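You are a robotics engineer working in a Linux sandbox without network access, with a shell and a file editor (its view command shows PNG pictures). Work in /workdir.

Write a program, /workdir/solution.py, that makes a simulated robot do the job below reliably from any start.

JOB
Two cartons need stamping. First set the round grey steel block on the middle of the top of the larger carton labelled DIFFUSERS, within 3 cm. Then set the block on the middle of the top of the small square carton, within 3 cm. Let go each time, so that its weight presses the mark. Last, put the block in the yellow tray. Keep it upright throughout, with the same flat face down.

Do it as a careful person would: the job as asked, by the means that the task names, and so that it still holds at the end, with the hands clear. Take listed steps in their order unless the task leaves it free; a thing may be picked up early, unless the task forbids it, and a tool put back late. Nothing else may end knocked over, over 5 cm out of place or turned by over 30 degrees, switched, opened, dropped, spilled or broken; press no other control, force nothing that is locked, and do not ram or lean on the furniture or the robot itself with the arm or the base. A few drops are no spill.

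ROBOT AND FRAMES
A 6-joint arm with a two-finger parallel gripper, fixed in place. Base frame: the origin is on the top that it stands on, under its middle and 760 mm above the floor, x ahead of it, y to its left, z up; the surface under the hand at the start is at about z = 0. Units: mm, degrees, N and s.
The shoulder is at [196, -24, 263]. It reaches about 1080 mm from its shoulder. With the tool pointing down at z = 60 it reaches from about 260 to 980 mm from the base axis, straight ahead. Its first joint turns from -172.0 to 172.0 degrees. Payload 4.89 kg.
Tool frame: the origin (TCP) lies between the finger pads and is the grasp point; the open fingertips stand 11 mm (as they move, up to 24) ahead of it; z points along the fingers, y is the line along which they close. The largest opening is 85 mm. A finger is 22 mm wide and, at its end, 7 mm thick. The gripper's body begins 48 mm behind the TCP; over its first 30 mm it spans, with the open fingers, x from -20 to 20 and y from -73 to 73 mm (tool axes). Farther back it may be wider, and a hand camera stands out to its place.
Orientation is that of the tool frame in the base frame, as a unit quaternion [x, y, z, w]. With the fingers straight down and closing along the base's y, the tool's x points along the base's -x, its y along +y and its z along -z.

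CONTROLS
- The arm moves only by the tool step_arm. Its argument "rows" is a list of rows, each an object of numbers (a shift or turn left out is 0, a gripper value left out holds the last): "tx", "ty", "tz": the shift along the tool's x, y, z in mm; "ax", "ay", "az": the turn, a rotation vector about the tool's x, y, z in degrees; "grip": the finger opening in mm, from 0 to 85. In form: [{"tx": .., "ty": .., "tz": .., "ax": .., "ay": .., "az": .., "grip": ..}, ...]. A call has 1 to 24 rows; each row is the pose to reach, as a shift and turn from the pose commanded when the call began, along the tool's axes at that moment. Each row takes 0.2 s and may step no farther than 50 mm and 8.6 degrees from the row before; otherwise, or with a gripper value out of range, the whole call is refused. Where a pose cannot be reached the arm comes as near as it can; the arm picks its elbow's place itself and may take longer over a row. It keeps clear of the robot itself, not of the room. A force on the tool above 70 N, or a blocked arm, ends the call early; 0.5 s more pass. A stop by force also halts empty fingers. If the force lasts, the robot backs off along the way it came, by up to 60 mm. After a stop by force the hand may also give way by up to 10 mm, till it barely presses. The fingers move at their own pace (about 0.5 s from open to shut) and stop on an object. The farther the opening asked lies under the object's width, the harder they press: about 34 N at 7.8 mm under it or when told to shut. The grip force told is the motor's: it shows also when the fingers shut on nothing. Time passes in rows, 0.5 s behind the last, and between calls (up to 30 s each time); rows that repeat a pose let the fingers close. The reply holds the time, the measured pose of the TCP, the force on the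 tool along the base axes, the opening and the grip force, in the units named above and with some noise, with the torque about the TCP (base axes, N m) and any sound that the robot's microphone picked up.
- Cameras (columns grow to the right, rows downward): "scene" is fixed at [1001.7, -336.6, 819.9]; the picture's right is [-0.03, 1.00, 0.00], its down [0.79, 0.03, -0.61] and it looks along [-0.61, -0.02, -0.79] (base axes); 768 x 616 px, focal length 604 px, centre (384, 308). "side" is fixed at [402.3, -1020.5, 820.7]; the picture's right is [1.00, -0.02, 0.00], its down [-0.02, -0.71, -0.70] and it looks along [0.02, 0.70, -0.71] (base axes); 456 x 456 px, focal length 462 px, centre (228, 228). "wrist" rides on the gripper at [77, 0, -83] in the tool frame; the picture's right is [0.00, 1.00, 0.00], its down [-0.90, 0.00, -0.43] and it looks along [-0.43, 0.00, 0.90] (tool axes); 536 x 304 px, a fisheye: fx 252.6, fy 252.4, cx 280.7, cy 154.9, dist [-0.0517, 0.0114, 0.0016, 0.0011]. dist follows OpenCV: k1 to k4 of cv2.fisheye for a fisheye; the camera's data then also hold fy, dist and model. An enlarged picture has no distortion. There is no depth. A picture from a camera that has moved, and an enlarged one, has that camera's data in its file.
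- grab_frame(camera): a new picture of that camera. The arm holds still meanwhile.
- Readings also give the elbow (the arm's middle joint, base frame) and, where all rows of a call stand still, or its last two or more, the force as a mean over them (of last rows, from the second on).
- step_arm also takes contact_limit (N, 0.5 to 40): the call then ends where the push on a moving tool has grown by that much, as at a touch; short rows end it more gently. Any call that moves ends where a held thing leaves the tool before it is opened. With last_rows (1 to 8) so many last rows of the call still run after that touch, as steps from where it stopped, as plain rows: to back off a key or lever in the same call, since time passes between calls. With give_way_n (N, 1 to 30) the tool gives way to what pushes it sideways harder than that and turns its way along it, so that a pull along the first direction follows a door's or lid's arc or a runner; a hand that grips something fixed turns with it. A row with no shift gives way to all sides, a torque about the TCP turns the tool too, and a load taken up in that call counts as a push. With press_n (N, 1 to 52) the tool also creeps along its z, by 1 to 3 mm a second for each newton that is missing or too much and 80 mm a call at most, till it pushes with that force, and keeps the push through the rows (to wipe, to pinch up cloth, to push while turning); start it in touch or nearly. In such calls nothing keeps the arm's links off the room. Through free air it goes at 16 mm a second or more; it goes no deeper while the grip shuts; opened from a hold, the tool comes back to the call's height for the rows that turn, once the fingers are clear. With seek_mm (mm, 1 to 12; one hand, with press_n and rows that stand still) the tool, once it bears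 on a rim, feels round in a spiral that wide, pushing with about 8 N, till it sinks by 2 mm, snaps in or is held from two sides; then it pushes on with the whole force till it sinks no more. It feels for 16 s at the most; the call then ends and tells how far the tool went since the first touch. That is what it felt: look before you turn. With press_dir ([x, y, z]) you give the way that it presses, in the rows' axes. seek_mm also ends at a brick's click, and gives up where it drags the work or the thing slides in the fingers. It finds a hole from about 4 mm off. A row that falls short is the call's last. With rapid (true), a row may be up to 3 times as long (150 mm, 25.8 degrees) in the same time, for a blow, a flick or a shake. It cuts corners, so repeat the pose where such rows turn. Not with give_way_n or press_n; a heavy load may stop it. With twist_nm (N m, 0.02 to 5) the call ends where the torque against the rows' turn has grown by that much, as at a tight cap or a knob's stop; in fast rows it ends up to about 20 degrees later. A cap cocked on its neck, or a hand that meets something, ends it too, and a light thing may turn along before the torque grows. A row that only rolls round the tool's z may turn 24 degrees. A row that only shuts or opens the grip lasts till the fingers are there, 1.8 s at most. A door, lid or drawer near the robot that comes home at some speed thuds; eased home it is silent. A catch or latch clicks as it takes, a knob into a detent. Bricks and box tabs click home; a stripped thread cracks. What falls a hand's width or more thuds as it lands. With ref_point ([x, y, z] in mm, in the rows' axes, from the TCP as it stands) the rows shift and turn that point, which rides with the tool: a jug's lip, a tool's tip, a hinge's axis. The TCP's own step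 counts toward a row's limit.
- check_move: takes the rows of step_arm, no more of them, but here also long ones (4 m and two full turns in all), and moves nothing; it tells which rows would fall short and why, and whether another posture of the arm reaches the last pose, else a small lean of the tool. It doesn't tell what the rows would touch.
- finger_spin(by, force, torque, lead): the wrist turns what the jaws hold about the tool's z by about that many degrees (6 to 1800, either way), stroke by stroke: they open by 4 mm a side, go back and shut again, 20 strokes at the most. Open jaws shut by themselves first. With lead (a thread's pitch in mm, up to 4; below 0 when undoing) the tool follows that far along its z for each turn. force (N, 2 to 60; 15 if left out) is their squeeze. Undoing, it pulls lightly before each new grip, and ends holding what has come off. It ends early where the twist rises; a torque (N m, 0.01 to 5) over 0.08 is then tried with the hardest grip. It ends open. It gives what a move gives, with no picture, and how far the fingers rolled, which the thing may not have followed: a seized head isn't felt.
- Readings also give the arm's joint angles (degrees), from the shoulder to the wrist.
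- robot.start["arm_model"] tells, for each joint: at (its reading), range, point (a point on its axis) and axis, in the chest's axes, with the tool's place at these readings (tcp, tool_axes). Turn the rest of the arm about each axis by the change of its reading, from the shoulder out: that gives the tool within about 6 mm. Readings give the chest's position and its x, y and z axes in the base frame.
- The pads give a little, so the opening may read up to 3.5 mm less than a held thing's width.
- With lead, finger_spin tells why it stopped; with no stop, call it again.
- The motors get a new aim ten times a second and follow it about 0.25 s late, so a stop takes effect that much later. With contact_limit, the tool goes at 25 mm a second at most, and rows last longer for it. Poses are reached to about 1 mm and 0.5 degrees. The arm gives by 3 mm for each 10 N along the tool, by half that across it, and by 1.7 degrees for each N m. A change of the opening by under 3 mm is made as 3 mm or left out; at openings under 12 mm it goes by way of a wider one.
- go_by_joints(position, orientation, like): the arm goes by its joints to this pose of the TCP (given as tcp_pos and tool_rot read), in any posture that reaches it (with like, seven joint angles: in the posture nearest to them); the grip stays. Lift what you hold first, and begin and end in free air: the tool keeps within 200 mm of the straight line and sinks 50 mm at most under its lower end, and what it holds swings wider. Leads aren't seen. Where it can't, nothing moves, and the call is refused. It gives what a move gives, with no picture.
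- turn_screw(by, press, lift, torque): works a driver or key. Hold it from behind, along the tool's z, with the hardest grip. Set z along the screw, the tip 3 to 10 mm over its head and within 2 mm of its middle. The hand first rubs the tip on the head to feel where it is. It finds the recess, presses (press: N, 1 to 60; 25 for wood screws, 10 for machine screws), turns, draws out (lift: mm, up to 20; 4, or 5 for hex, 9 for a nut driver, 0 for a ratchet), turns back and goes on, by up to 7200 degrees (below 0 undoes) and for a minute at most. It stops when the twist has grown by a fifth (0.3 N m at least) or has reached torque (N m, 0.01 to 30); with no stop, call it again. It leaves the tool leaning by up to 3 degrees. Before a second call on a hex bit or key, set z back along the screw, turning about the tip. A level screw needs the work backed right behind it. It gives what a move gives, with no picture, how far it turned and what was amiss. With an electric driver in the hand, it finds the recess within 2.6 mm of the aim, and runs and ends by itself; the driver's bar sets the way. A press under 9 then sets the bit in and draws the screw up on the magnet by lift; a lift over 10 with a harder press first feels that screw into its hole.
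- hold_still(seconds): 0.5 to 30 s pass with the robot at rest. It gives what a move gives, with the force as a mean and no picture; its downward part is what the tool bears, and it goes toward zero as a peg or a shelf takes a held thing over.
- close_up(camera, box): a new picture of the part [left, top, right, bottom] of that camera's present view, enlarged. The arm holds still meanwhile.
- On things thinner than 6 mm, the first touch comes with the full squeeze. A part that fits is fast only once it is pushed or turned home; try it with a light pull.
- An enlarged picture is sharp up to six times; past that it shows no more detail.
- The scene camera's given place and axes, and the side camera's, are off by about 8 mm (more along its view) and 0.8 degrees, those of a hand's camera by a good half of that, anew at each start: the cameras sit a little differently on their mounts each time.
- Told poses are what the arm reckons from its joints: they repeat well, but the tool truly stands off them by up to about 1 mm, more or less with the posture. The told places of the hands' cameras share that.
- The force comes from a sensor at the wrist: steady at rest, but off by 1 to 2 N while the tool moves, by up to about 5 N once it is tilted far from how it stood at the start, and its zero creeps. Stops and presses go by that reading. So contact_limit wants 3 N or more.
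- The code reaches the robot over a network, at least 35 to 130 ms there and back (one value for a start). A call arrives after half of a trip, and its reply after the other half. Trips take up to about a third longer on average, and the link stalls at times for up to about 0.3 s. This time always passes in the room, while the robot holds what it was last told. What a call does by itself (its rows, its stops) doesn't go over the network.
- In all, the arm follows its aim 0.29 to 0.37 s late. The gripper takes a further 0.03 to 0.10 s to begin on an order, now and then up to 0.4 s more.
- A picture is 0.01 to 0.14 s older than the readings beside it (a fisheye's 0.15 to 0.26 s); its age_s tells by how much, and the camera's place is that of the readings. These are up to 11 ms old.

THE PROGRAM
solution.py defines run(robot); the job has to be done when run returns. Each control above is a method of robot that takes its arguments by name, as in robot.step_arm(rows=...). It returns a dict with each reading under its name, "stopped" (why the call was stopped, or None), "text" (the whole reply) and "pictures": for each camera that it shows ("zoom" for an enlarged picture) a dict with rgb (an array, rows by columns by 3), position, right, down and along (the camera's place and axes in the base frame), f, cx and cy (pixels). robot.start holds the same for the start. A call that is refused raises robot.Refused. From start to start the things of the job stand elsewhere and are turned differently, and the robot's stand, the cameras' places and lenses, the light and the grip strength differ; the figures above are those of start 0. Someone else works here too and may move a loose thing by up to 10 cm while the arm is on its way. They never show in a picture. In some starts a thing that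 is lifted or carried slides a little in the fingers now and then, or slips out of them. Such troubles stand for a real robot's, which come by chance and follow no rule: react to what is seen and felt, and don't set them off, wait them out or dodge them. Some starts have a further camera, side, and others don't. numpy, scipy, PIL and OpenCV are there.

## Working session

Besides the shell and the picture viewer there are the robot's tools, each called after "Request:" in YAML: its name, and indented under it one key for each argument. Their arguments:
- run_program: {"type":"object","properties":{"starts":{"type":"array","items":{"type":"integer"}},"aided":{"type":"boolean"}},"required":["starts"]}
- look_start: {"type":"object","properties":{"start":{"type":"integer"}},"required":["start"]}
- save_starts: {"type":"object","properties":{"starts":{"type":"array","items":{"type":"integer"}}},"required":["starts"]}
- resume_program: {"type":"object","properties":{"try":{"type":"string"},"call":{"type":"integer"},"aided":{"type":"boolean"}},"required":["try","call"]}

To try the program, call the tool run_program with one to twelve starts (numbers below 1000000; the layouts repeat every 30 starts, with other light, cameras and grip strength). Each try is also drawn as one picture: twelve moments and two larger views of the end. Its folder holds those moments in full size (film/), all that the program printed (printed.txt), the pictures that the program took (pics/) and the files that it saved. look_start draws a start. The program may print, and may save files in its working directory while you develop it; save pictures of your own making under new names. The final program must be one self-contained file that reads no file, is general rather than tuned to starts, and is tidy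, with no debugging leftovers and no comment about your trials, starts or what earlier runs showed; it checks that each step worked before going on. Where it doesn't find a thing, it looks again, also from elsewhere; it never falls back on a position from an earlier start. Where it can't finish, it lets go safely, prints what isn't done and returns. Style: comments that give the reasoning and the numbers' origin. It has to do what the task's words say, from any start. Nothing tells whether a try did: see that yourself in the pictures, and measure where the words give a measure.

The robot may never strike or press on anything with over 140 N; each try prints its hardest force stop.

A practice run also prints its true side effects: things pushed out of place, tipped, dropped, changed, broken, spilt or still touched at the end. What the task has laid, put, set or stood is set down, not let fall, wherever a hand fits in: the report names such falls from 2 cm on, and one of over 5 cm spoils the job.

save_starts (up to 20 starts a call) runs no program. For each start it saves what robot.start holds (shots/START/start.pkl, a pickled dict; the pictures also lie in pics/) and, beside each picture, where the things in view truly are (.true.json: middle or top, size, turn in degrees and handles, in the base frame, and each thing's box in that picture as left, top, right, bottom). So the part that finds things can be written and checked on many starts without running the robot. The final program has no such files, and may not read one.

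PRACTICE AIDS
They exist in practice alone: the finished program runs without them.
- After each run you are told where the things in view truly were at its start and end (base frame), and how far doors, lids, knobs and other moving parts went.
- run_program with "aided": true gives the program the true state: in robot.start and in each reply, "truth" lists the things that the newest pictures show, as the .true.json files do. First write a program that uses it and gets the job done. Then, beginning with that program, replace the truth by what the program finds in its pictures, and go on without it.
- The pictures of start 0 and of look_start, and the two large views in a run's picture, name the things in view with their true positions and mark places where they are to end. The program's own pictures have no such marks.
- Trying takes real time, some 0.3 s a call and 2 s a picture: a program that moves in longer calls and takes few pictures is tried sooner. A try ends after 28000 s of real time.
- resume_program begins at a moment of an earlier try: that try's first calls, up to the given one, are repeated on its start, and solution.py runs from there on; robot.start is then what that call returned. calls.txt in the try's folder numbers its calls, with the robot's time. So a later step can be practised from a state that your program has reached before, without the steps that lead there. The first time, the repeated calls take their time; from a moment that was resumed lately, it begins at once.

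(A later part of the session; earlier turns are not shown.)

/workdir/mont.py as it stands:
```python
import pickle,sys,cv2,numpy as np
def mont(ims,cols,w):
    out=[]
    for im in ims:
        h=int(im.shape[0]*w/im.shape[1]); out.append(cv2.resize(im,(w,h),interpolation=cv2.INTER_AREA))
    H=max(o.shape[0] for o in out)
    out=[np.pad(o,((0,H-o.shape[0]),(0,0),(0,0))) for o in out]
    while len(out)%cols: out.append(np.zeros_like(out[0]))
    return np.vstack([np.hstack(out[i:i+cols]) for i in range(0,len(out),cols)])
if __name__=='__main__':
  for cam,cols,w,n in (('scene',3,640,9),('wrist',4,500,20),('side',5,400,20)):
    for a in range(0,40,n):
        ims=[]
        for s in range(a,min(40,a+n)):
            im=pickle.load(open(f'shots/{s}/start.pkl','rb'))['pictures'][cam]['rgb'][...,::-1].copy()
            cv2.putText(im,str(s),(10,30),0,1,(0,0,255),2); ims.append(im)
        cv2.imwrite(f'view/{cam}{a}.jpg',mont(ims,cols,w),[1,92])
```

```bash
cd /workdir && sed -n 330,660p main.py
```

```text
    light, warm, ground_seen = view.sample(at_height(spot + spokes * 45, seat), view.light, view.warm, view.visible)
    ground = (light > -1.0) & (warm < 0.25) if seat == 0 else warm > 0.2
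    likeness *= ramp((ground * ground_seen).sum() / (ground_seen.sum() + 1), 0.2, 0.45)
    return Block(spot, seat, (np.clip(contrast, -0.5, 1) * seen).mean() * likeness, seen.mean())


def find_block(view, seat, spots):
    """The best candidate for a block that stands at this height near one of the spots."""
    if len(spots):
        warm, seen = view.sample(at_height(spots, seat + BLOCK_HEIGHT), view.warm, view.visible)
        spots = spots[(seen > 0.5) & (np.abs(warm + 0.08) < 0.3)]
    if not len(spots):
        return None
    rough = []
    for part in np.array_split(spots, len(spots) // 20000 + 1):
        contrast, seen = rim_contrast(view, part, seat, FACE_RADIUS, 4.0, heading(np.arange(0, 360, 22.5)))
        rough.append((np.clip(contrast, -0.5, 1) * seen).mean(1))
    rough, finds = np.concatenate(rough), []
    for _ in range(10):
        spot = spots[rough.argmax()]
        rough[distance(spots, spot) < 10] = -9
        finds.append(measure_block(view, seat, spot))
    return best_of(finds)


class Hold:
    """Measures how far the block has slid down in the fingers, by the stains on its face."""

    def __init__(self, arm, view, block):
        face = at_height(disc(block.xy, 18, 1), block.seat + BLOCK_HEIGHT)
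        self.face = arm.rotation.inv().apply(face - arm.position)
        self.stains = self.pattern(view, face)
        self.slide = 0.0

    @staticmethod
    def pattern(view, points):
        # Without the broad shading, which changes as the steel moves under the lamps.
        return view.sample(points, view.light - cv2.GaussianBlur(view.light, (0, 0), 8))[0]

    def update(self, arm, view):
        slides = np.arange(-2, 20, 0.5)
        faces = arm.position + arm.rotation.apply(self.face) - slides[:, None, None] * (0, 0, 1)
        self.slide = slides[np.corrcoef(self.stains, self.pattern(view, faces))[0, 1:].argmax()]


def fit_mount(sightings):
    """The wrist camera's error on its mount, from sightings (eye, tool rotation, block) of one spot.

    The error turns with the hand and the block does not, which separates the two.
    Returns the shift and the turn in the tool frame, and the disagreement left in mm.
    """
    def scatter(error):
        places = []
        for eye, tool, block in sightings:
            top = at_height(block.xy, block.seat + BLOCK_HEIGHT)
            ray = (tool * Rotation.from_rotvec(error[3:], degrees=True) * tool.inv()).apply(top - eye)
            origin = eye + tool.apply(error[:3])
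            places.append((origin + ray * (top[2] - origin[2]) / ray[2])[:2])
        return places - np.mean(places, 0)

    # A sighting is good to about 0.4 mm; the mount is stated to be off by some 4 mm and 0.4 degrees.
    error = least_squares(lambda e: np.r_[scatter(e).ravel() / 0.4, e[:3] / 4, e[3:] / 0.4], np.zeros(6)).x
    return error[:3], Rotation.from_rotvec(error[3:], degrees=True), distance(scatter(error), 0).max()


# --------------------------------------------------------------------- the arm

def path(start, goal, step, turn, arc=False):
    """Poses from start to goal, at most step mm and turn degrees apart; straight, or round the first joint."""
    t = np.linspace(0, 1, 401)
    xyz = start.xyz + t[:, None] * (goal.xyz - start.xyz)
    around, radius = bearing(xyz), distance(xyz[:, :2], BASE_AXIS)
    if arc:
        around, radius = (np.interp(t, (0, 1), values[[0, -1]]) for values in (around, radius))
    # Even a straight way keeps off the robot's body.
    radius = np.maximum(radius, np.interp(t, (0, 1), np.minimum(radius[[0, -1]], ROOMY_RADIUS)))
    xyz[:, :2] = BASE_AXIS + heading(around) * radius[:, None]
    # Turning relative to the arm's bearing keeps the last joint away from its ends.
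    yaw = around + np.interp(t, (0, 1), wrap(np.array([start.yaw, goal.yaw]) - around[[0, -1]]))
    lean = np.interp(t, (0, 1), (start.lean, goal.lean))
    effort = np.maximum(distance(xyz[1:], xyz[:-1]) / step, np.hypot(np.diff(yaw), np.diff(lean)) / turn)
    effort = np.r_[0, np.cumsum(effort + 1e-9)]
    marks = np.linspace(0, effort[-1], math.ceil(effort[-1]) + 1)[1:]
    table = np.stack([np.interp(marks, effort, column) for column in (*xyz.T, yaw, lean)], 1)
    return [Pose(row[:3], row[3], row[4]) for row in table]


def swung(pose, towards):
    """The pose turned about the first joint till it has the other pose's bearing."""
    xy = BASE_AXIS + heading(bearing(towards.xyz)) * distance(pose.xyz[:2], BASE_AXIS)
    return Pose(at_height(xy, pose.xyz[2]), pose.yaw + bearing(towards.xyz) - bearing(pose.xyz), pose.lean)


def raised(pose, z):
    return pose._replace(xyz=at_height(pose.xyz[:2], z))


class Arm:
    """Moves to poses in the base frame, and the grip."""

    def __init__(self, robot):
        self.robot = robot
        self.holding = False
        self.read(robot.start)

    def read(self, reply):
        self.position = np.array(reply["tcp_pos"], float)
        self.rotation = Rotation.from_quat(reply["tool_rot"])
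        self.width = reply["width"]
        if self.holding and not self.spans_block():
            self.holding = False
            raise Slipped

    def spans_block(self):
        # The opening reads up to 3.5 mm less than the block's 57 mm.
        return 52 < self.width < 60

    @property
    def pose(self):
        x, y, _ = self.rotation.apply([0, 1, 0])
        lean = math.degrees(math.asin(self.rotation.apply([1, 0, 0])[2]))
        return Pose(self.position, math.degrees(math.atan2(-x, y)), lean)

    def rows(self, poses):
        back = self.rotation.inv()
        return [dict(zip(("tx", "ty", "tz", "ax", "ay", "az"),
                         back.apply(pose.xyz - self.position).tolist()
                         + (back * orientation(pose.yaw, pose.lean)).as_rotvec(degrees=True).tolist()))
                for pose in poses]

    def follow(self, poses, **guard):
        """True if the last pose was reached with no stop."""
        for first in range(0, len(poses), 24):
            part = poses[first:first + 24]
            reply = self.robot.step_arm(rows=self.rows(part), **guard)
            self.read(reply)
            if reply["stopped"] or distance(self.position, part[-1].xyz) > 6:
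                return False
        return True

    def move(self, goal, step=35, **guard):
        # A held block goes straight, so that it stays over the table.
        return self.follow(path(self.pose, goal, step, ROW_TURN, arc=not self.holding), **guard)

    def rise(self, z=TRAVEL_Z):
        """Straight up, if the hand is lower than z."""
        return self.position[2] > z - 5 or self.move(raised(self.pose, z), step=25)

    def travel(self, goal):
        """Up, then across. Where the post beside the arm is in the way, it swings and reaches in turn."""
        if not self.rise(min(TRAVEL_Z, goal.xyz[2])):
            return False
        ways = [goal], [swung(self.pose, goal), goal], [swung(goal, self.pose), goal]
        # With no way free, the arm comes as near as it can.
        way = next((way for way in ways if self.can_follow(way)), ways[0])
        return all(self.move(stop) for stop in way)

    def lower(self, goal):
        """Down to the goal: briskly while above all things, then ready to stop at a touch."""
        if goal.xyz[2] < FREE_Z < self.position[2] - 20 and not self.holding:
            self.move(raised(goal, FREE_Z), step=25)
        return self.move(goal, step=10, contact_limit=6)

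    def can_follow(self, stops):
        poses = [pose for start, goal in zip([self.pose] + stops, stops)
                 for pose in path(start, goal, 120, 40, arc=not self.holding)]
        return "short" not in self.robot.check_move(rows=self.rows(poses[-24:]))["text"]

    def can_reach(self, goal):
        """Whether the arm can come down on this pose from the travel height."""
        return self.can_follow([raised(goal, TRAVEL_Z), goal])

    def open(self, width=OPENING):
        self.holding = False
        if abs(self.width - width) > 3:
            self.read(self.robot.step_arm(rows=[{"grip": width}]))

    def close(self):
        self.read(self.robot.step_arm(rows=[{"grip": 0}]))
        self.holding = self.spans_block()
        return self.holding


# ------------------------------------------------------------ choosing the grip

def grip_pose(xy, seat, grip):
    """The pose for this grip on a block that stands there."""
    # The pads bear on the block 10 mm ahead of the TCP; leaning dips a corner of the 22 mm wide finger.
    height = seat + GRIP_Z - 10 + 11 * abs(math.sin(math.radians(grip.lean)))
    pads = at_height(xy - grip.offset * heading(grip.yaw), height)
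    return Pose(pads - orientation(grip.yaw, grip.lean).apply([0, 0, 10]), grip.yaw, grip.lean)


def hand_points(pose, opening):
    """Low-hanging points of the hand in this pose."""
    # The fingertips count along their whole stroke, so that no wall gets pinched with the block.
    stroke = np.linspace(BLOCK_RADIUS, opening / 2 + 8, 4)
    return pose.xyz + orientation(pose.yaw, pose.lean).apply(np.concatenate([
        lattice((-11, 0, 11), np.r_[-stroke, stroke], (18,)),
        lattice((-15, 15), (-opening / 2 - 35, -40, 40, opening / 2 + 35), (-28,)),  # finger links
        lattice((-58, -38, 38), (-22, 22), (-75,)),                                  # body
        lattice((60, 100), (-18, 18), (-72,)),                                       # camera
    ]))


def carried_points(pose, grip):
    """The same with the lower rim of the block in the hand."""
    rim = pose.xyz[:2] + grip.offset * heading(pose.yaw) + heading(np.arange(0, 360, 30)) * BLOCK_RADIUS
    return np.concatenate([hand_points(pose, grip.opening), at_height(rim, pose.xyz[2] - GRIP_Z)])


def crowding(points, obstacles, clutter):
    """0 if the points have 30 mm of room all round; 1 for each thing that they touch, and more for cutting in."""
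    gaps = []
    for shape, fit in obstacles:
        sideways = beyond_outline(shape, fit, points[:, :2])
        if shape is TRAY:
            # Only its sloping wall, the outer 8 mm, is in the way; to reach across it is worst.
            inside = beyond_outline(shape, fit, points[points[:, 2] < shape.height, :2]) < -4
            gaps.append(-10 if inside.any() and not inside.all() else 30)
            sideways = np.abs(sideways + 4) - 4
        gaps.append(np.maximum(sideways, points[:, 2] - shape.height).min())
    if len(clutter):
        sideways = distance(points[:, None, :2], clutter).min(1) - 3
        gaps.append(np.maximum(sideways, points[:, 2] - TRAY.height).min())
    return sum((max(30 - gap, 0) / 30) ** 3 for gap in gaps)


def awkwardness(grip):
    """On the scale of crowding: what must be gained in room to depart from the plain grip."""
    return abs(grip.lean) / 40 + abs(grip.offset) / 40 + (OPENING - grip.opening) / 40


# A block that has come to lie by a wall or in the tray's corner needs a narrower or an offset
# grip. At 12 mm of offset the pads' edges still hold it across its diameter.
GRIPS = [Grip(None, lean, offset, opening) for lean in (0, 12, -12, 24, -24)
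         for offset, opening in ((0, OPENING), (0, 66), (12, 66), (-12, 66))]


# --------------------------------------------------------------------- the job

class Job:
    def __init__(self, robot):
        self.robot = robot
        self.arm = Arm(robot)
        self.fixed_cameras = [name for name in robot.start["pictures"] if name != "wrist"]
        self.mount = None   # the wrist camera's shift and turn, once measured
        self.view = None    # the latest wrist picture
        self.fits = {}      # where cartons and tray were last seen
        self.block = None   # where the block last stood
        self.grip = None    # how it was picked up there
        self.hold = None    # how it sits in the fingers since
        self.todo = list(TARGETS)

    # Looking

    def look(self):
        """Take a wrist picture, and bring up to date what it shows."""
        arm = self.arm
        view = View(self.robot.grab_frame(camera="wrist")["pictures"]["wrist"])
        view.hide_robot(arm.position, arm.rotation, arm.width, arm.holding)
        if self.mount:
            shift, turn = self.mount
            view.eye = view.eye + arm.rotation.apply(shift)
            view.axes = (arm.rotation * turn * arm.rotation.inv()).apply(view.axes)
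        self.view = view
        if arm.holding and self.hold:
            self.hold.update(arm, view)
        for shape, fit in self.fits.items():
            # A thing may have been moved by 100 mm, and a fixed camera may be off by 40.
            fit = self.shape_in(view, shape, disc(fit.xy, 140, 10))
            if fit and fit.score > SHAPE_SURE and fit.score > 0.7 * fit.seen:
                self.fits[shape] = fit
        return view

    def shape_in(self, view, shape, spots=None):
        # The small carton's outline would partly fit into a corner of the large one.
        taken = view.cover_shape(LARGE, self.fits[LARGE]) if shape is SMALL and LARGE in self.fits else None
        return find_shape(view, shape, work_area(12) if spots is None else spots, taken)

    def block_in(self, view):
        """The block, wherever it stands: on a carton, in the tray or on the table."""
        spots = work_area(4)
        on_table, finds = np.ones(len(spots), bool), []
        for shape, fit in self.fits.items():
            beyond = beyond_outline(shape, fit, spots)
            finds.append(find_block(view, shape.seat, spots[beyond < (-10 if shape is TRAY else 15)]))
            on_table &= beyond > -10
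        return best_of(finds + [find_block(view, 0, spots[on_table])])

    def clutter_round(self, xy):
        """Whatever is coloured on the grey table is in the way, known or not."""
        spots = disc(xy, 90, 4)
        warm, seen = self.view.sample(at_height(spots, 12), self.view.warm, self.view.visible)
        return spots[(warm > 0.35) & (seen > 0.5)]

    def look_from_above(self, xy, z, turn=0):
        """A wrist picture from over this place, or from as near to it as the arm comes with ease."""
        around = bearing(xy)
        xy = BASE_AXIS + heading(around) * np.clip(distance(xy, BASE_AXIS), ROOMY_RADIUS, 880)
        lean = self.grip.lean if self.arm.holding else 0
        self.arm.travel(Pose(at_height(xy, z), around + turn, lean))
        return self.look()

    def fixed_views(self):
        return (View(self.robot.grab_frame(camera=name)["pictures"][name]) for name in self.fixed_cameras)

    def search_views(self):
        """Pictures from ever other places: the fixed cameras, and the wrist on a sweep over the table."""
        yield from self.fixed_views()
        middle = bearing(np.mean([fit.xy for fit in self.fits.values()] or [self.arm.position[:2]], 0))
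        for radius, turn in ((480, 0), (480, 45), (720, 25), (720, -25), (480, -45), (380, 0)):
            yield self.look_from_above(BASE_AXIS + heading(np.clip(middle + turn, -105, 105)) * radius, 300)
            # With the arm in a new place, the fixed cameras see what it has hidden.
            yield from self.fixed_views()

    def locate(self, name, finder, last, z, sure, fair):
        """Find a thing and measure it from straight above, beginning where it was last seen."""
        hints = (hint for hint in map(finder, self.search_views()) if hint and hint.score > sure)
        second_best = None
        for find in itertools.chain([last] if last else [], hints):
            for turn in (0, 0, 50):
                aim, find = find.xy, finder(self.look_from_above(find.xy, z, turn))
                if not find or find.score < fair:
                    break
                if find.score > sure and distance(find.xy, aim) < 45:
                    return find
            else:
                # Fair in three pictures: it will do if the search brings nothing better.
                second_best = best_of([second_best, find])
        if not second_best:
```

```bash
cd /workdir && sed -n 660,960p main.py; cat devtail.py
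```

```text
        if not second_best:
            raise Unfinished(f"the {name} was not found")
        return second_best

    def locate_shape(self, shape):
        self.fits[shape] = self.locate(shape.name, lambda view: self.shape_in(view, shape), self.fits.get(shape),
                                       max(TRAVEL_Z, shape.height + 120), SHAPE_SURE, SHAPE_FAIR)

    def locate_block(self):
        z = 220 + (self.block.seat / 2 if self.block else 0)
        self.block = self.locate("block", self.block_in, self.block, z, BLOCK_SURE, BLOCK_FAIR)

    def survey(self):
        """Rough first places, from the fixed cameras."""
        views = [View(self.robot.start["pictures"][name]) for name in self.fixed_cameras]
        for shape in TARGETS:
            fit = best_of(self.shape_in(view, shape) for view in views)
            if fit and fit.score > SHAPE_SURE:
                self.fits[shape] = fit
        block = best_of(self.block_in(view) for view in views)
        self.block = block if block and block.score > BLOCK_FAIR else None

    def calibrate(self):
        """Measure the wrist camera's mount on the block: uncorrected, it may aim at the pads' edges."""
        for _ in range(3):
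            self.locate_block()
            block, sightings = self.block, []
            for turn, z in ((0, 220), (-60, 260), (-60, FREE_Z), (60, FREE_Z), (60, 260)):
                view = self.look_from_above(block.xy, z + block.seat, turn)
                find = find_block(view, block.seat, disc(block.xy, 24, 3))
                if find and find.score > BLOCK_SURE:
                    sightings.append((view.eye, self.arm.rotation, find))
            if len(sightings) >= 4:
                shift, turn, left = fit_mount(sightings)
                # More disagreement than this means that the block was moved meanwhile.
                if left < 1.5:
                    self.mount = shift, turn
                    return
        print("The wrist camera could not be calibrated; its told place is used.")

    # Planning

    def obstacles(self, seat=0):
        """All that stands round a block at this height; a carton under it doesn't count."""
        return [(PLATE, PLATE_FIT)] + [(shape, fit) for shape, fit in self.fits.items()
                                       if shape is TRAY or shape.seat != seat]

    def plan(self, xy, seat, grips, clutter=(), avoid=()):
        """These grips, turned every way that the arm reaches at this place; those with the most room first."""
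        rated = []
        # The last joint allows these turns from the arm's bearing at any radius.
        for grip, turn in itertools.product(grips, range(-160, 131, 10)):
            grip = grip._replace(yaw=bearing(xy) + turn)
            points = hand_points(grip_pose(xy, seat, grip), grip.opening)
            cost = crowding(points, self.obstacles(seat), clutter) + awkwardness(grip) + abs(turn) / 2000
            rated.append((cost + sum(abs(wrap(grip.yaw - yaw)) < 25 for yaw in avoid), grip))
        return (grip for _, grip in sorted(rated) if self.arm.can_reach(grip_pose(xy, seat, grip)))

    def plan_placing(self, shape, grip):
        """The pose for setting the block on the shape; only the yaw can change while it is held."""
        xy = self.fits[shape].xy
        grip = next(self.plan(xy, shape.seat, [grip]), None)
        return grip and grip_pose(xy, shape.seat, grip)

    def plan_picking(self, shape, avoid):
        """A grip on the block that also serves to set it on the shape.

        The hand leans only where it must, and only about the closing line: the pads
        stay vertical, and the block stays upright as long as the lean is kept.
        """
        block, serves = self.block, {}
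        clutter = self.clutter_round(block.xy) if block.seat == 0 else ()
        for grip in self.plan(block.xy, block.seat, GRIPS, clutter, avoid):
            kind = grip._replace(yaw=None)
            if kind not in serves:
                serves[kind] = self.plan_placing(shape, grip) is not None
            if serves[kind]:
                return grip
        raise Unfinished(f"the arm cannot take the block from where it is to the {shape.name}")

    def low_way(self, goal):
        """Poses 20 mm apart from here to over the goal, no higher than needed, so that a fall would be short."""
        here = self.arm.pose
        poses = [here] + path(here, raised(goal, here.xyz[2]), 20, ROW_TURN)
        # Unknown things on the table are taken to be no taller than the tray.
        heights = np.full(len(poses), TRAY.height + CLEARANCE + GRIP_Z, float)
        for index, pose in enumerate(poses):
            points = carried_points(raised(pose, 0), self.grip)
            for shape, fit in self.obstacles():
                # 40 mm to the side cover the spacing of the poses and the error of the fit.
                over = points[beyond_outline(shape, fit, points[:, :2]) < 40]
                heights[index] = np.max(shape.height + CLEARANCE - over[:, 2], initial=heights[index])
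        # Steps in height become ramps of 25 mm a pose.
        heights[0], count = max(heights[0], here.xyz[2]), np.arange(len(poses))
        heights = (heights - 25 * np.abs(count[:, None] - count)).max(1)
        return [raised(pose, z) for pose, z in zip(poses, heights)]

    # Picking

    def block_near(self, play):
        """Where the block is now, or None if it is seen over play mm from where it was."""
        block = self.block
        find = find_block(self.look(), block.seat, disc(block.xy, 120, 3))
        if not find or find.score < BLOCK_FAIR:
            # Behind the plate or in the hand's shadow it shows poorly; touch and grip width will tell.
            return block
        return find if distance(find.xy, block.xy) < play else None

    def pick(self, shape):
        """Take the block, which has just been located, for setting it on the shape."""
        arm, avoid, self.hold = self.arm, [], None
        for attempt in range(6):
            if attempt:
                self.locate_block()
            grip = self.plan_picking(shape, avoid)
            pose = grip_pose(self.block.xy, self.block.seat, grip)
            arm.open(grip.opening)
            if not (arm.travel(raised(pose, TRAVEL_Z)) and arm.lower(raised(pose, pose.xyz[2] + PAUSE_Z))):
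                avoid.append(grip.yaw)
                continue
            block = self.block_near(7)
            if not block:
                continue
            self.block = block
            if not arm.lower(grip_pose(block.xy, block.seat, grip)):
                avoid.append(grip.yaw)
                continue
            if not self.block_near(6):
                continue
            if arm.close():
                self.grip, self.hold = grip, Hold(arm, self.look(), block)
                return
            arm.open(grip.opening)
            avoid.append(grip.yaw)
        raise Unfinished("the block could not be gripped")

    # Carrying and setting down

    def touch_down(self, pose):
        """Lower the held block till it bears. True if it does so at the pose's height, not on something else."""
        arm, z = self.arm, pose.xyz[2]
        # The block weighs 4.3 N, so a push of 5 means that it stands. Short rows make the touch gentle.
        if arm.lower(raised(pose, z + self.hold.slide + 10)):
            arm.move(raised(pose, z - 10), step=2.5, contact_limit=5)
        self.look()
        return -7 < arm.position[2] - z < self.hold.slide + 7

    def let_go(self, seat, opening):
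        self.arm.open(opening)
        self.block = self.block._replace(xy=self.arm.position[:2], seat=seat)

    def set_aside(self):
        """Set the block down right here if the table is bare, with 20 mm of room round hand and block."""
        here = self.arm.pose
        pose = raised(here, grip_pose(here.xyz[:2], 0, self.grip).xyz[2])
        points = carried_points(pose, self.grip)
        if crowding(points, self.obstacles(), self.clutter_round(here.xyz[:2])) < 0.04 and self.touch_down(pose):
            self.let_go(0, self.grip.opening)
        return not self.arm.holding

    def carry(self, goal):
        """Bring the block over the goal, with a look every 100 mm. False if it did not get there."""
        while True:
            way = self.low_way(goal)
            if not (self.arm.rise(way[0].xyz[2]) and self.arm.follow(way[1:6])):
                return False
            self.look()
            if len(way) <= 6:
                return True
            if self.hold.slide > SLIDE_LIMIT and self.set_aside():
                print("The block slid in the fingers; it was set down for a new grip.")
                return False

    def stays_put(self, shape, fit):
        """Whether the latest picture shows the shape as fitted, and not elsewhere."""
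        # In its place 0.8 or more of the outline in sight matches; 25 mm beside it, about half.
        score, seen = rate_poses(self.view, shape, at_height([fit.xy], fit.yaw), self.view.visible, (9, 15), 8)
        return score[0] > 0.55 * seen[0] and distance(self.fits[shape].xy, fit.xy) < TOLERANCE

    def place(self, shape):
        """Set the held block on the shape's middle and let go. False if it had to be set down elsewhere."""
        for attempt in range(4):
            if attempt:
                self.locate_shape(shape)
            fit, pose = self.fits[shape], self.plan_placing(shape, self.grip)
            if not pose:
                break
            if (self.carry(pose) and self.stays_put(shape, fit)
                    and self.touch_down(pose) and self.stays_put(shape, fit)):
                self.let_go(shape.seat, OPENING)
                return True
            if not self.arm.holding:
                return False
        self.put_back()
        return False

    def put_back(self):
        """Set the held block down where it came from, by touch, and let go."""
        arm, pose = self.arm, grip_pose(self.block.xy, self.block.seat, self.grip)
        arm.travel(raised(pose, TRAVEL_Z))
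        if not self.touch_down(pose) and arm.position[2] < pose.xyz[2]:
            # What it stood on is gone: feel on down to the table.
            arm.move(raised(arm.pose, GRIP_Z - 8), step=4, contact_limit=5)
        self.let_go(self.block.seat, self.grip.opening)

    # The steps in their order

    def rests_on(self, shape):
        """Whether the block, just located, stands free where the task wants it."""
        block, fit = self.block, self.fits[shape]
        if block.seat != shape.seat:
            return False
        if shape is TRAY:
            return beyond_outline(shape, fit, block.xy) < -BLOCK_RADIUS
        return distance(block.xy, fit.xy) < TOLERANCE

    def deliver(self, shape):
        """Measure the shape while no block hides it, set the block on it, and check the result from above."""
        self.locate_shape(shape)
        self.locate_block()
        for _ in range(15):
            try:
                self.pick(shape)
                placed = self.place(shape)
            except Slipped:
                print("The block slipped out of the fingers; it is picked up again.")
                placed = False
                self.arm.rise()
                self.let_go(self.block.seat, OPENING)
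            self.locate_block()
            if placed and self.rests_on(shape):
                return
        raise Unfinished(f"the block could not be set on the {shape.name}")

    def work(self):
        self.survey()
        self.arm.open()
        self.calibrate()
        # Carrying low needs the true places of all that may be in the way.
        for shape in TARGETS:
            self.locate_shape(shape)
        while self.todo:
            self.deliver(self.todo[0])
            print(f"The block was set down and let go: {self.todo.pop(0).name}.")

    def withdraw(self):
        """Leave the hand empty and clear of everything."""
        try:
            if self.arm.holding:
                self.put_back()
        except Slipped:
            print("The block slipped out of the fingers.")
        self.arm.rise()


def run(robot):
    job = Job(robot)
    try:
        job.work()
    except (Unfinished, robot.Refused) as trouble:
        print(f"Stopped: {trouble}. Not done: {', '.join(shape.name for shape in job.todo)}.")
    job.withdraw()


# ---- development logger
import pickle as _pk, time as _tm
_run = run
def _tr(*a): print(*a, file=open('trace.txt', 'a'))
class _Spy:
    def __init__(s, r): s.r = r; s.start = r.start; s.Refused = r.Refused; s.log = []; s.state = r.start; s.T = {}; s.n = 0; s.note('start', r.start, {})
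    def note(s, name, rep, kw):
        for t in rep.get('truth', []) or []: s.T[t['name']] = t
        if 'tcp_pos' in rep:
            s.state = {k: v for k, v in rep.items() if k != 'pictures'}
            b = s.T.get('steel bench block')
            _tr('  ', s.n, name, rep['clock'], rep['tcp_pos'], 'F', rep['contact_force'], 'w', rep['width'], (rep['stopped'] or '')[:45], (b['centre'], b['tilt']) if b else '')
        if name == 'check_move' and 'short' in rep['text']: _tr('  ', s.n, 'check', rep['text'][:90])
        if rep.get('pictures'): s.log.append((str(s.n), dict(rep, state=s.state, truth=list(s.T.values()))))
    def __getattr__(s, name):
        def f(**kw):
            rep = getattr(s.r, name)(**kw); s.n += 1; s.note(name, rep, kw); return rep
        return f
def _fmt(x):
    if isinstance(x, Shape): return x.name
    if isinstance(x, (tuple, list)): return '(' + ' '.join(_fmt(v) for v in x) + ')'
    if isinstance(x, np.ndarray): return str(np.round(x, 1).tolist())
    if isinstance(x, Rotation): return _fmt(x.as_rotvec(degrees=True))
    if isinstance(x, (float, np.floating)): return f'{x:.2f}'
    return str(x)
def _wrap(n):
    f = getattr(Job, n)
    def g(s, *a):
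        r = f(s, *a); extra = ''
        T = s.robot.T; N = {LARGE: 'stock box', SMALL: 'small cardboard box', TRAY: 'yellow parts tray'}
        if n in ('locate_block', 'survey', 'rests_on'): extra = _fmt(s.block)
        if n == 'calibrate': extra = _fmt(s.mount)
        if n == 'locate_shape': extra = _fmt(s.fits[a[0]])
        if T:
            b = s.block if n == 'locate_block' else r if n == 'block_near' else None
            if b: extra += ' ERR ' + _fmt(s.arm.rotation.inv().apply([*(b.xy - T['steel bench block']['centre'][:2]), 0])[:2])
            if n == 'locate_shape': extra += ' ERR ' + _fmt(s.fits[a[0]].xy - T[N[a[0]]]['centre'][:2])
            if n == 'rests_on': extra += ' TRUE_OFF ' + _fmt(distance(T['steel bench block']['centre'][:2], T[N[a[0]]]['centre'][:2]))
        _tr(n, _fmt(a[:1]), '->', _fmt(r), extra); return r
    setattr(Job, n, g)
for _n in ('survey', 'calibrate', 'locate_block', 'locate_shape', 'plan_picking', 'plan_placing', 'block_near', 'stays_put', 'touch_down', 'rests_on', 'put_back', 'set_aside', 'carry'): _wrap(_n)
_look = Job.look
def _lk(s):
    old = dict(s.fits); v = _look(s); T = s.robot.T; N = {LARGE: 'stock box', SMALL: 'small cardboard box', TRAY: 'yellow parts tray'}
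    out = [f'{sh.name[:5]} e{distance(f.xy, T[N[sh]]["centre"][:2]):.0f} s{f.score:.2f}' for sh, f in s.fits.items() if f is not old.get(sh) and N[sh] in T]
    _tr('     look', s.robot.n, 'cal' if s.mount else 'raw', *out, f'slide {s.hold.slide}' if s.arm.holding and s.hold else ''); return v
Job.look = _lk
_fm = fit_mount
def fit_mount(sg):
    r = _fm(sg); _tr('fit_mount', len(sg), _fmt(r)); return r
def run(robot):
    spy = _Spy(robot)
    try: _run(spy)
    finally: _pk.dump(spy.log, open('log.pkl', 'wb'))
```

```bash
cd /workdir && cat main.py devtail.py > solution.py && python3 -m pyflakes main.py 2>&1 | head; ls runs | tail -5; cat slides.py
```

```text
python3.13: No module named pyflakes
013_start34
013_start36
013_start42
013_start45
013_start52
import re,glob,sys,numpy as np
for f in sorted(sum((glob.glob(f'runs/{p}*/trace.txt') for p in sys.argv[1:]),[])):
    out=[];cur=None;prev=None
    for l in open(f):
        m=re.match(r'\s+(\d+) step_arm ([\d.]+) \[(.*?)\] F \[(.*?)\] w ([\d.]+) (.*)\(\[(.*?)\], (\d+)\)',l)
        if not m: continue
        p=np.array(eval(m[3])); w=float(m[5]); b=np.array(eval(m[7]))
        if 52<w<60:
            if cur is None: cur=[];d=0;z0=p[2]-b[2];last=0;w0=w
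            else: d+=np.linalg.norm(p-prev)
            s=p[2]-b[2]-z0
            if s-last>1.9: cur.append(f'{s-last:.0f}mm@{d0:.0f}-{d:.0f}(w{w-w0:+.1f},t{m[8]})'); last=s
            d0=d
        elif cur is not None:
            d+=np.linalg.norm(p-prev)
            out.append(' '.join(cur)+(f' SLIP@{d0:.0f}-{d:.0f}' if w<52 else f' ok{d:.0f}')); cur=None
        prev=p
    print(f[5:-10],' | '.join(out))
```

Request:
run_program:
  starts: [67,82,83,72,79,85,86,66]
  aided: true

```text
start 67: the program ran to its end; ended at 164 s after 164 calls; force stops 0; side effects: none; picture: runs/014_start67/film.png
truly, at the start (base frame, mm): steel bench block middle [370.0, -89.0, 11.0], turned -43.0 degrees; stock box middle [744.0, -299.0, 55.0], turned -21.0 degrees; small cardboard box middle [753.0, 71.0, 30.0], turned 67.0 degrees; yellow parts tray middle [135.0, -283.0, 14.0], turned -162.0 degrees
truly, at the end (base frame, mm): steel bench block middle [135.0, -282.0, 15.0], turned -143.0 degrees; stock box middle [744.0, -299.0, 55.0], turned -21.0 degrees; small cardboard box middle [753.0, 71.0, 30.0], turned 67.0 degrees; yellow parts tray middle [135.0, -283.0, 14.0], turned -162.0 degrees
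The block was set down and let go: large carton.
The block was set down and let go: small carton.
The block was set down and let go: yellow tray.

start 82: the program ran to its end; ended at 203 s after 232 calls; force stops 0; side effects: none; picture: runs/014_start82/film.png
truly, at the start (base frame, mm): steel bench block middle [344.0, -28.0, 11.0], turned 82.0 degrees; stock box middle [117.0, -505.0, 55.0], turned 148.0 degrees; small cardboard box middle [652.0, -421.0, 30.0], turned 175.0 degrees; yellow parts tray middle [274.0, -258.0, 14.0], turned -3.0 degrees; insulating tape roll middle [462.0, -137.0, 9.0], turned 135.0 degrees
truly, at the end (base frame, mm): steel bench block middle [273.0, -258.0, 15.0], turned -27.0 degrees; stock box middle [117.0, -505.0, 55.0], turned 148.0 degrees; small cardboard box middle [652.0, -421.0, 30.0], turned 175.0 degrees; yellow parts tray middle [273.0, -258.0, 14.0], turned -3.0 degrees; insulating tape roll middle [462.0, -137.0, 9.0], turned 135.0 degrees
The block slipped out of the fingers; it is picked up again.
The block was set down and let go: large carton.
The block was set down and let go: small carton.
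The block was set down and let go: yellow tray.

start 83: the program ran to its end; ended at 170 s after 176 calls; force stops 0; side effects: none; picture: runs/014_start83/film.png
truly, at the start (base frame, mm): steel bench block middle [216.0, 241.0, 11.0], turned -127.0 degrees; stock box middle [585.0, 369.0, 55.0], turned -124.0 degrees; small cardboard box middle [394.0, 596.0, 30.0], turned -63.0 degrees; yellow parts tray middle [363.0, 7.0, 14.0], turned -127.0 degrees
truly, at the end (base frame, mm): steel bench block middle [362.0, 5.0, 15.0], turned 108.0 degrees; stock box middle [585.0, 369.0, 55.0], turned -124.0 degrees; small cardboard box middle [394.0, 596.0, 30.0], turned -63.0 degrees; yellow parts tray middle [363.0, 7.0, 14.0], turned -127.0 degrees
The block was set down and let go: large carton.
The block was set down and let go: small carton.
The block slipped out of the fingers; it is picked up again.
The block slipped out of the fingers; it is picked up again.
The block was set down and let go: yellow tray.

start 72: the program ran to its end; ended at 166 s after 157 calls; force stops 0; side effects: none; picture: runs/014_start72/film.png
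truly, at the start (base frame, mm): steel bench block middle [564.0, -540.0, 11.0], turned -163.0 degrees; stock box middle [380.0, -750.0, 55.0], turned -29.0 degrees; small cardboard box middle [663.0, -450.0, 30.0], turned 47.0 degrees; yellow parts tray middle [188.0, -479.0, 14.0], turned -35.0 degrees; insulating tape roll middle [610.0, -284.0, 9.0], turned 135.0 degrees
truly, at the end (base frame, mm): steel bench block middle [187.0, -479.0, 15.0], turned -170.0 degrees; stock box middle [380.0, -750.0, 55.0], turned -29.0 degrees; small cardboard box middle [663.0, -450.0, 30.0], turned 47.0 degrees; yellow parts tray middle [188.0, -480.0, 14.0], turned -35.0 degrees
The block was set down and let go: large carton.
The block slid in the fingers; it was set down for a new grip.
The block was set down and let go: small carton.
The block was set down and let go: yellow tray.

start 79: the program ran to its end; ended at 145 s after 140 calls; force stops 0; side effects: none; picture: runs/014_start79/film.png
truly, at the start (base frame, mm): steel bench block middle [474.0, -402.0, 11.0], turned -65.0 degrees; stock box middle [506.0, -648.0, 55.0], turned -135.0 degrees; small cardboard box middle [591.0, -468.0, 30.0], turned 46.0 degrees; yellow parts tray middle [348.0, -515.0, 14.0], turned -16.0 degrees; insulating tape roll middle [634.0, -238.0, 9.0], turned 135.0 degrees
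truly, at the end (base frame, mm): steel bench block middle [350.0, -515.0, 15.0], turned -120.0 degrees; stock box middle [506.0, -648.0, 55.0], turned -135.0 degrees; small cardboard box middle [591.0, -468.0, 30.0], turned 46.0 degrees; yellow parts tray middle [348.0, -515.0, 14.0], turned -16.0 degrees; insulating tape roll middle [634.0, -238.0, 9.0], turned 135.0 degrees
The block was set down and let go: large carton.
The block was set down and let go: small carton.
The block was set down and let go: yellow tray.

start 85: the program ran to its end; ended at 122 s after 132 calls; force stops 0; side effects: none; picture: runs/014_start85/film.png
truly, at the start (base frame, mm): steel bench block middle [479.0, -180.0, 11.0], turned -118.0 degrees; stock box middle [404.0, -668.0, 55.0], turned -133.0 degrees; small cardboard box middle [559.0, -491.0, 30.0], turned -137.0 degrees; yellow parts tray middle [371.0, -425.0, 14.0], turned -134.0 degrees; insulating tape roll middle [547.0, -146.0, 9.0], turned 135.0 degrees
truly, at the end (base frame, mm): steel bench block middle [371.0, -425.0, 15.0], turned -159.0 degrees; stock box middle [404.0, -668.0, 55.0], turned -133.0 degrees; small cardboard box middle [559.0, -491.0, 30.0], turned -137.0 degrees; yellow parts tray middle [371.0, -425.0, 14.0], turned -134.0 degrees; insulating tape roll middle [547.0, -146.0, 9.0], turned 135.0 degrees
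The block was set down and let go: large carton.
The block was set down and let go: small carton.
The block was set down and let go: yellow tray.

start 86: the program ran to its end; ended at 156 s after 168 calls; force stops 0; side effects: none; picture: runs/014_start86/film.png
truly, at the start (base frame, mm): steel bench block middle [623.0, -438.0, 11.0], turned 110.0 degrees; stock box middle [515.0, -657.0, 55.0], turned -135.0 degrees; small cardboard box middle [728.0, -304.0, 30.0], turned 140.0 degrees; yellow parts tray middle [479.0, -388.0, 14.0], turned -148.0 degrees
truly, at the end (base frame, mm): steel bench block middle [477.0, -388.0, 15.0], turned 100.0 degrees; stock box middle [515.0, -657.0, 55.0], turned -135.0 degrees; small cardboard box middle [728.0, -304.0, 30.0], turned 140.0 degrees; yellow parts tray middle [479.0, -388.0, 14.0], turned -148.0 degrees; insulating tape roll middle [643.0, -247.0, 9.0], turned 135.0 degrees
The block slipped out of the fingers; it is picked up again.
The block slipped out of the fingers; it is picked up again.
The block was set down and let go: large carton.
The block was set down and let go: small carton.
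The block was set down and let go: yellow tray.

start 66: the program ran to its end; ended at 131 s after 136 calls; force stops 0; side effects: none; picture: runs/014_start66/film.png
truly, at the start (base frame, mm): steel bench block middle [226.0, -247.0, 11.0], turned 53.0 degrees; stock box middle [496.0, -606.0, 55.0], turned -29.0 degrees; small cardboard box middle [687.0, -326.0, 30.0], turned 67.0 degrees; yellow parts tray middle [304.0, -383.0, 14.0], turned 36.0 degrees; insulating tape roll middle [484.0, -209.0, 9.0], turned 135.0 degrees
truly, at the end (base frame, mm): steel bench block middle [303.0, -386.0, 15.0], turned 60.0 degrees; stock box middle [496.0, -606.0, 55.0], turned -29.0 degrees; small cardboard box middle [687.0, -326.0, 30.0], turned 67.0 degrees; yellow parts tray middle [304.0, -383.0, 14.0], turned 36.0 degrees; insulating tape roll middle [484.0, -209.0, 9.0], turned 135.0 degrees
The block was set down and let go: large carton.
The block was set down and let go: small carton.
The block was set down and let go: yellow tray.
```

```bash
cd /workdir && python3 slides.py 014; for f in runs/014*/trace.txt; do echo $f; grep -E "rests_on|stays_put.*False|put_back|set_aside" $f | cut -c1-170; done
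```

```text
014_start66  ok561 |  ok392 |  ok456
014_start67  ok536 |  ok422 | 4mm@224-324(w-0.3,t0) ok810
014_start72  ok368 | 6mm@20-119(w-0.7,t0) ok301 |  ok295 |  ok551
014_start79  ok386 |  ok262 |  ok357
014_start82  SLIP@50-150 | 5mm@555-575(w-0.3,t1) ok590 | 2mm@437-537(w-0.3,t0) ok616 |  ok490
014_start83  ok484 |  ok352 |  SLIP@0-22 |  SLIP@219-312 |  ok485
014_start85  ok596 |  ok289 |  ok270
014_start86  SLIP@0-55 |  SLIP@0-55 |  ok346 |  ok462 | 8mm@19-114(w-1.0,t0) 6mm@214-289(w-1.3,t0) ok320
runs/014_start66/trace.txt
rests_on (large carton) -> True ([497.8, -611.7] 110 1.00 1.00) TRUE_OFF 5.83
rests_on (small carton) -> True ([681.9, -329.8] 60 1.00 1.00) TRUE_OFF 5.83
rests_on (yellow tray) -> True ([302.8, -386.6] 4 1.00 1.00) TRUE_OFF 3.16
runs/014_start67/trace.txt
rests_on (large carton) -> True ([746.1, -298.7] 110 1.00 1.00) TRUE_OFF 1.00
rests_on (small carton) -> True ([750.3, 67.9] 60 1.00 1.00) TRUE_OFF 4.24
set_aside () -> False 
set_aside () -> False 
rests_on (yellow tray) -> True ([135.0, -283.2] 4 1.00 1.00) TRUE_OFF 1.00
runs/014_start72/trace.txt
rests_on (large carton) -> True ([381.7, -749.2] 110 1.00 1.00) TRUE_OFF 2.00
set_aside () -> False 
set_aside () -> True 
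rests_on (small carton) -> True ([665.1, -447.1] 60 1.00 1.00) TRUE_OFF 2.83
rests_on (yellow tray) -> True ([187.3, -477.3] 4 1.00 1.00) TRUE_OFF 1.41
runs/014_start79/trace.txt
rests_on (large carton) -> True ([507.9, -648.1] 110 1.00 1.00) TRUE_OFF 2.00
rests_on (small carton) -> True ([593.4, -469.3] 60 1.00 1.00) TRUE_OFF 2.83
rests_on (yellow tray) -> True ([350.4, -515.2] 4 1.00 1.00) TRUE_OFF 2.00
runs/014_start82/trace.txt
rests_on (large carton) -> True ([116.9, -502.3] 110 1.00 1.00) TRUE_OFF 2.00
rests_on (small carton) -> True ([657.7, -424.8] 60 1.00 1.00) TRUE_OFF 7.21
rests_on (yellow tray) -> True ([273.2, -258.4] 4 1.00 1.00) TRUE_OFF 0.00
runs/014_start83/trace.txt
rests_on (large carton) -> True ([584.8, 370.6] 110 1.00 1.00) TRUE_OFF 2.00
rests_on (small carton) -> True ([391.3, 601.2] 60 1.00 1.00) TRUE_OFF 5.83
rests_on (yellow tray) -> True ([362.7, 4.5] 4 1.00 1.00) TRUE_OFF 2.24
runs/014_start85/trace.txt
rests_on (large carton) -> True ([403.9, -669.9] 110 1.00 1.00) TRUE_OFF 4.12
rests_on (small carton) -> True ([560.5, -488.9] 60 1.00 1.00) TRUE_OFF 1.41
rests_on (yellow tray) -> True ([371.7, -424.0] 4 1.00 1.00) TRUE_OFF 0.00
runs/014_start86/trace.txt
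rests_on (large carton) -> True ([514.5, -656.3] 110 1.00 1.00) TRUE_OFF 0.00
rests_on (small carton) -> True ([727.1, -302.6] 60 1.00 1.00) TRUE_OFF 1.00
set_aside () -> False 
set_aside () -> False 
rests_on (yellow tray) -> True ([476.7, -386.4] 4 1.00 1.00) TRUE_OFF 2.00
```

View /workdir/runs/014_start83/film.png

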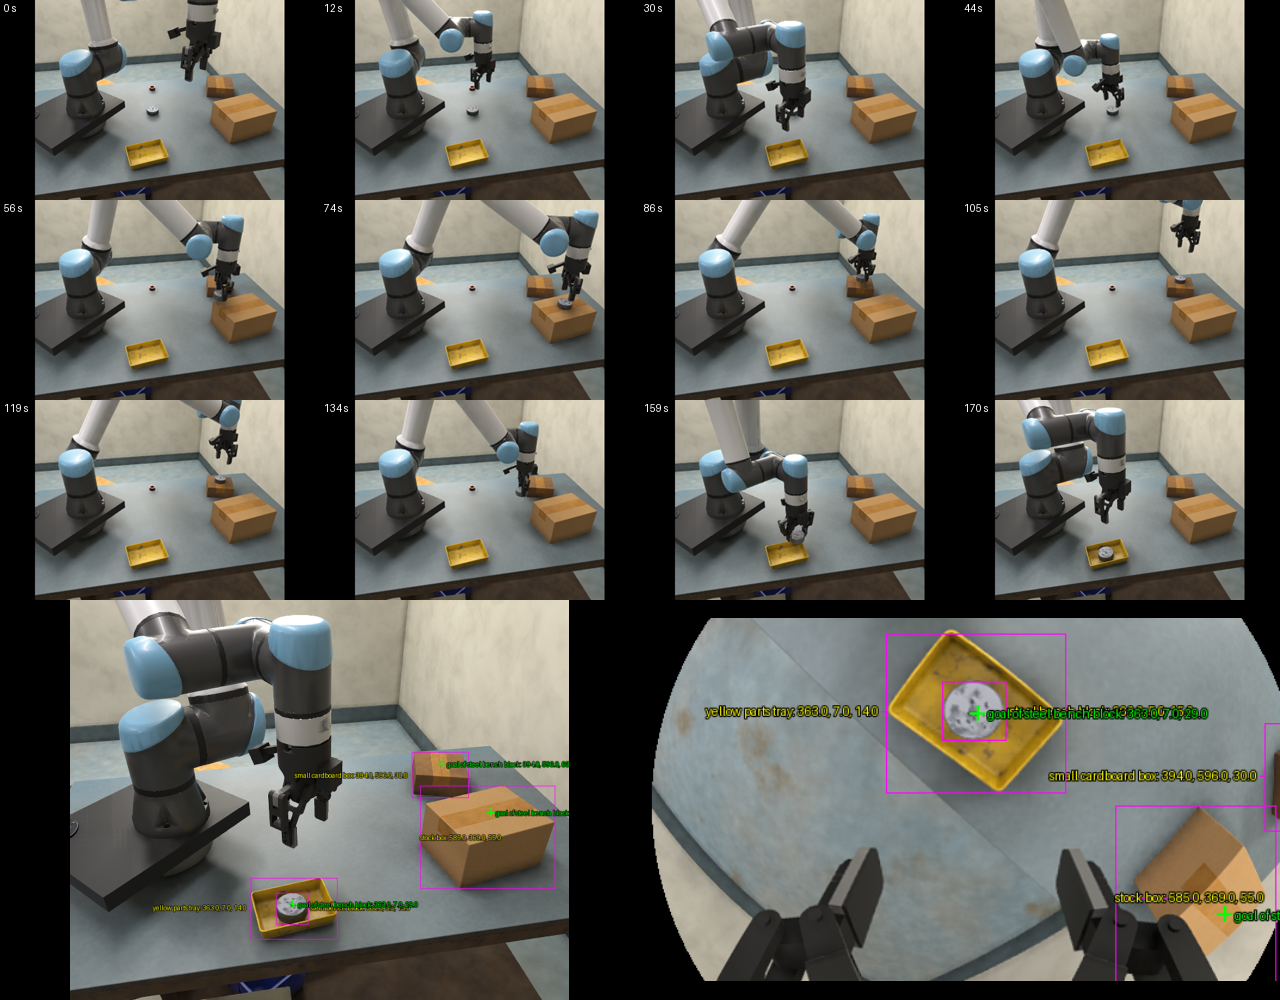

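```bash
cd /workdir && for d in shots/*; do ls $d/pics | grep -c side.png; done | sort | uniq -c; for d in runs/014*; do echo $d $(ls $d/pics | grep -c side); done; for d in runs/013*; do echo $d; tail -3 $d/printed.txt; grep -E "^locate_block" $d/trace.txt | tail -4 | cut -c1-150; grep -oE "\], [0-9]+\)$" $d/trace.txt | uniq -c | tail -3; done; cat sh.py
```

```text
     40 1
runs/014_start66 2
runs/014_start67 2
runs/014_start72 2
runs/014_start79 2
runs/014_start82 2
runs/014_start83 2
runs/014_start85 2
runs/014_start86 2
runs/013_start31
recovered [('steel ben', [444.0, -306.0, 15.0], 0, -158.0), ('yellow pa', [444.0, -306.0, 14.0], 0, -70.0)]
released at yellow tray 55 30 pic 109 [('steel ben', [425.0, -262.0, 15.0], 0, -175.0), ('yellow pa', [434.0, -282.0, 14.0], 0, -69.0)]
recovered [('steel ben', [436.0, -283.0, 15.0], 0, -126.0), ('yellow pa', [434.0, -282.0, 14.0], 0, -70.0)]
locate_block () -> None ([445.0, -306.2] 4 1.00 1.00) ERR [-0.9, 0.5]
locate_block () -> None ([444.9, -306.2] 4 1.00 1.00) ERR [-0.9, 0.4]
locate_block () -> None ([424.6, -262.2] 4 1.00 1.00) ERR [0.2, -0.4]
locate_block () -> None ([436.4, -281.8] 4 1.00 1.00) ERR [0.4, 1.2]
     41 ], 0)
      1 ], 1)
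      4 ], 0)
runs/013_start34
released at yellow tray 84 0 pic 68 [('steel ben', [245.0, -372.0, 11.0], 180, -157.0), ('yellow pa', [169.0, -492.0, 14.0], 0, -122.0)]
recovered [('steel ben', [169.0, -491.0, 15.0], 180, -101.0), ('yellow pa', [169.0, -492.0, 14.0], 0, -122.0)]
locate_block () -> None ([430.3, -452.4] 0 1.00 1.00) ERR [0.1, -0.8]
locate_block () -> None ([387.6, -484.8] 0 1.00 1.00) ERR [-0.7, -2.1]
locate_block () -> None ([246.0, -371.0] 0 0.92 1.00) ERR [0.5, 1.3]
locate_block () -> None ([168.4, -491.2] 4 1.00 1.00) ERR [-0.0, -0.7]
     27 ], 0)
     20 ], 180)
runs/013_start36
released at yellow tray 0 42 pic 54 [('steel ben', [305.0, -360.0, 15.0], 0, 57.0), ('yellow pa', [292.0, -352.0, 14.0], 0, 42.0)]
recovered [('steel ben', [293.0, -352.0, 15.0], 0, 56.0), ('yellow pa', [291.0, -352.0, 14.0], 0, 42.0)]
locate_block () -> None ([228.7, -248.6] 0 1.00 1.00) ERR [-2.8, 1.5]
locate_block () -> None ([224.6, -247.1] 0 1.00 1.00) ERR [0.7, -1.2]
locate_block () -> None ([305.0, -360.7] 4 1.00 1.00) ERR [-0.6, -0.4]
locate_block () -> None ([293.6, -352.5] 4 1.00 1.00) ERR [-0.8, 0.2]
     12 ], 0)
      1 ], 1)
      5 ], 0)
runs/013_start42
released at yellow tray 0 58 pic 60 [('steel ben', [120.0, -572.0, 11.0], 180, 101.0), ('yellow pa', [206.0, -452.0, 14.0], 0, -35.0)]
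recovered [('steel ben', [205.0, -452.0, 15.0], 180, 73.0), ('yellow pa', [206.0, -453.0, 14.0], 0, -35.0)]
locate_block () -> None ([562.2, -542.4] 0 1.00 1.00) ERR [-0.5, -2.9]
locate_block () -> None ([565.1, -539.5] 0 1.00 1.00) ERR [-0.3, 1.1]
locate_block () -> None ([119.9, -570.9] 0 0.68 1.00) ERR [0.9, 0.5]
locate_block () -> None ([204.3, -450.3] 4 1.00 1.00) ERR [1.9, -0.2]
      1 ], 0)
      1 ], 1)
     36 ], 180)
runs/013_start45
released at yellow tray 0 72 pic 72 [('steel ben', [283.0, 473.0, 11.0], 0, -77.0), ('yellow pa', [276.0, 386.0, 14.0], 0, 3.0)]
recovered [('steel ben', [277.0, 387.0, 15.0], 0, -80.0), ('yellow pa', [276.0, 386.0, 14.0], 0, 3.0)]
locate_block () -> None ([-9.2, 382.4] 0 0.95 1.00) ERR [1.3, 1.5]
locate_block () -> None ([-71.7, 353.7] 0 0.94 1.00) ERR [-0.3, 1.7]
locate_block () -> None ([282.3, 472.9] 0 0.95 1.00) ERR [0.4, 0.6]
locate_block () -> None ([276.0, 386.5] 4 1.00 1.00) ERR [0.9, 0.6]
     47 ], 0)
runs/013_start52
released at yellow tray 62 0 pic 56 [('steel ben', [324.0, -255.0, 32.0], 92, -163.0), ('yellow pa', [278.0, -258.0, 14.0], 0, -3.0)]
stopped the block was not found
locate_block () -> None ([346.4, -29.3] 0 1.00 1.00) ERR [-2.5, -1.0]
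locate_block () -> None ([345.9, -27.4] 0 0.99 1.00) ERR [-1.8, 0.8]
      1 ], 1)
      2 ], 0)
     14 ], 92)
import pickle,sys,cv2,numpy as np
from mont import mont
L=dict(pickle.load(open(sys.argv[1]+'/log.pkl','rb')))
ims=[]
for tag in sys.argv[2:]:
    r=L[tag]
    for cam,p in r['pictures'].items():
        im=p['rgb'][...,::-1].copy(); cv2.putText(im,tag,(10,20),0,.6,(0,0,255),1); ims.append(im)
cv2.imwrite('view/a.jpg',mont(ims,min(3,len(ims)),600),[1,92])
```

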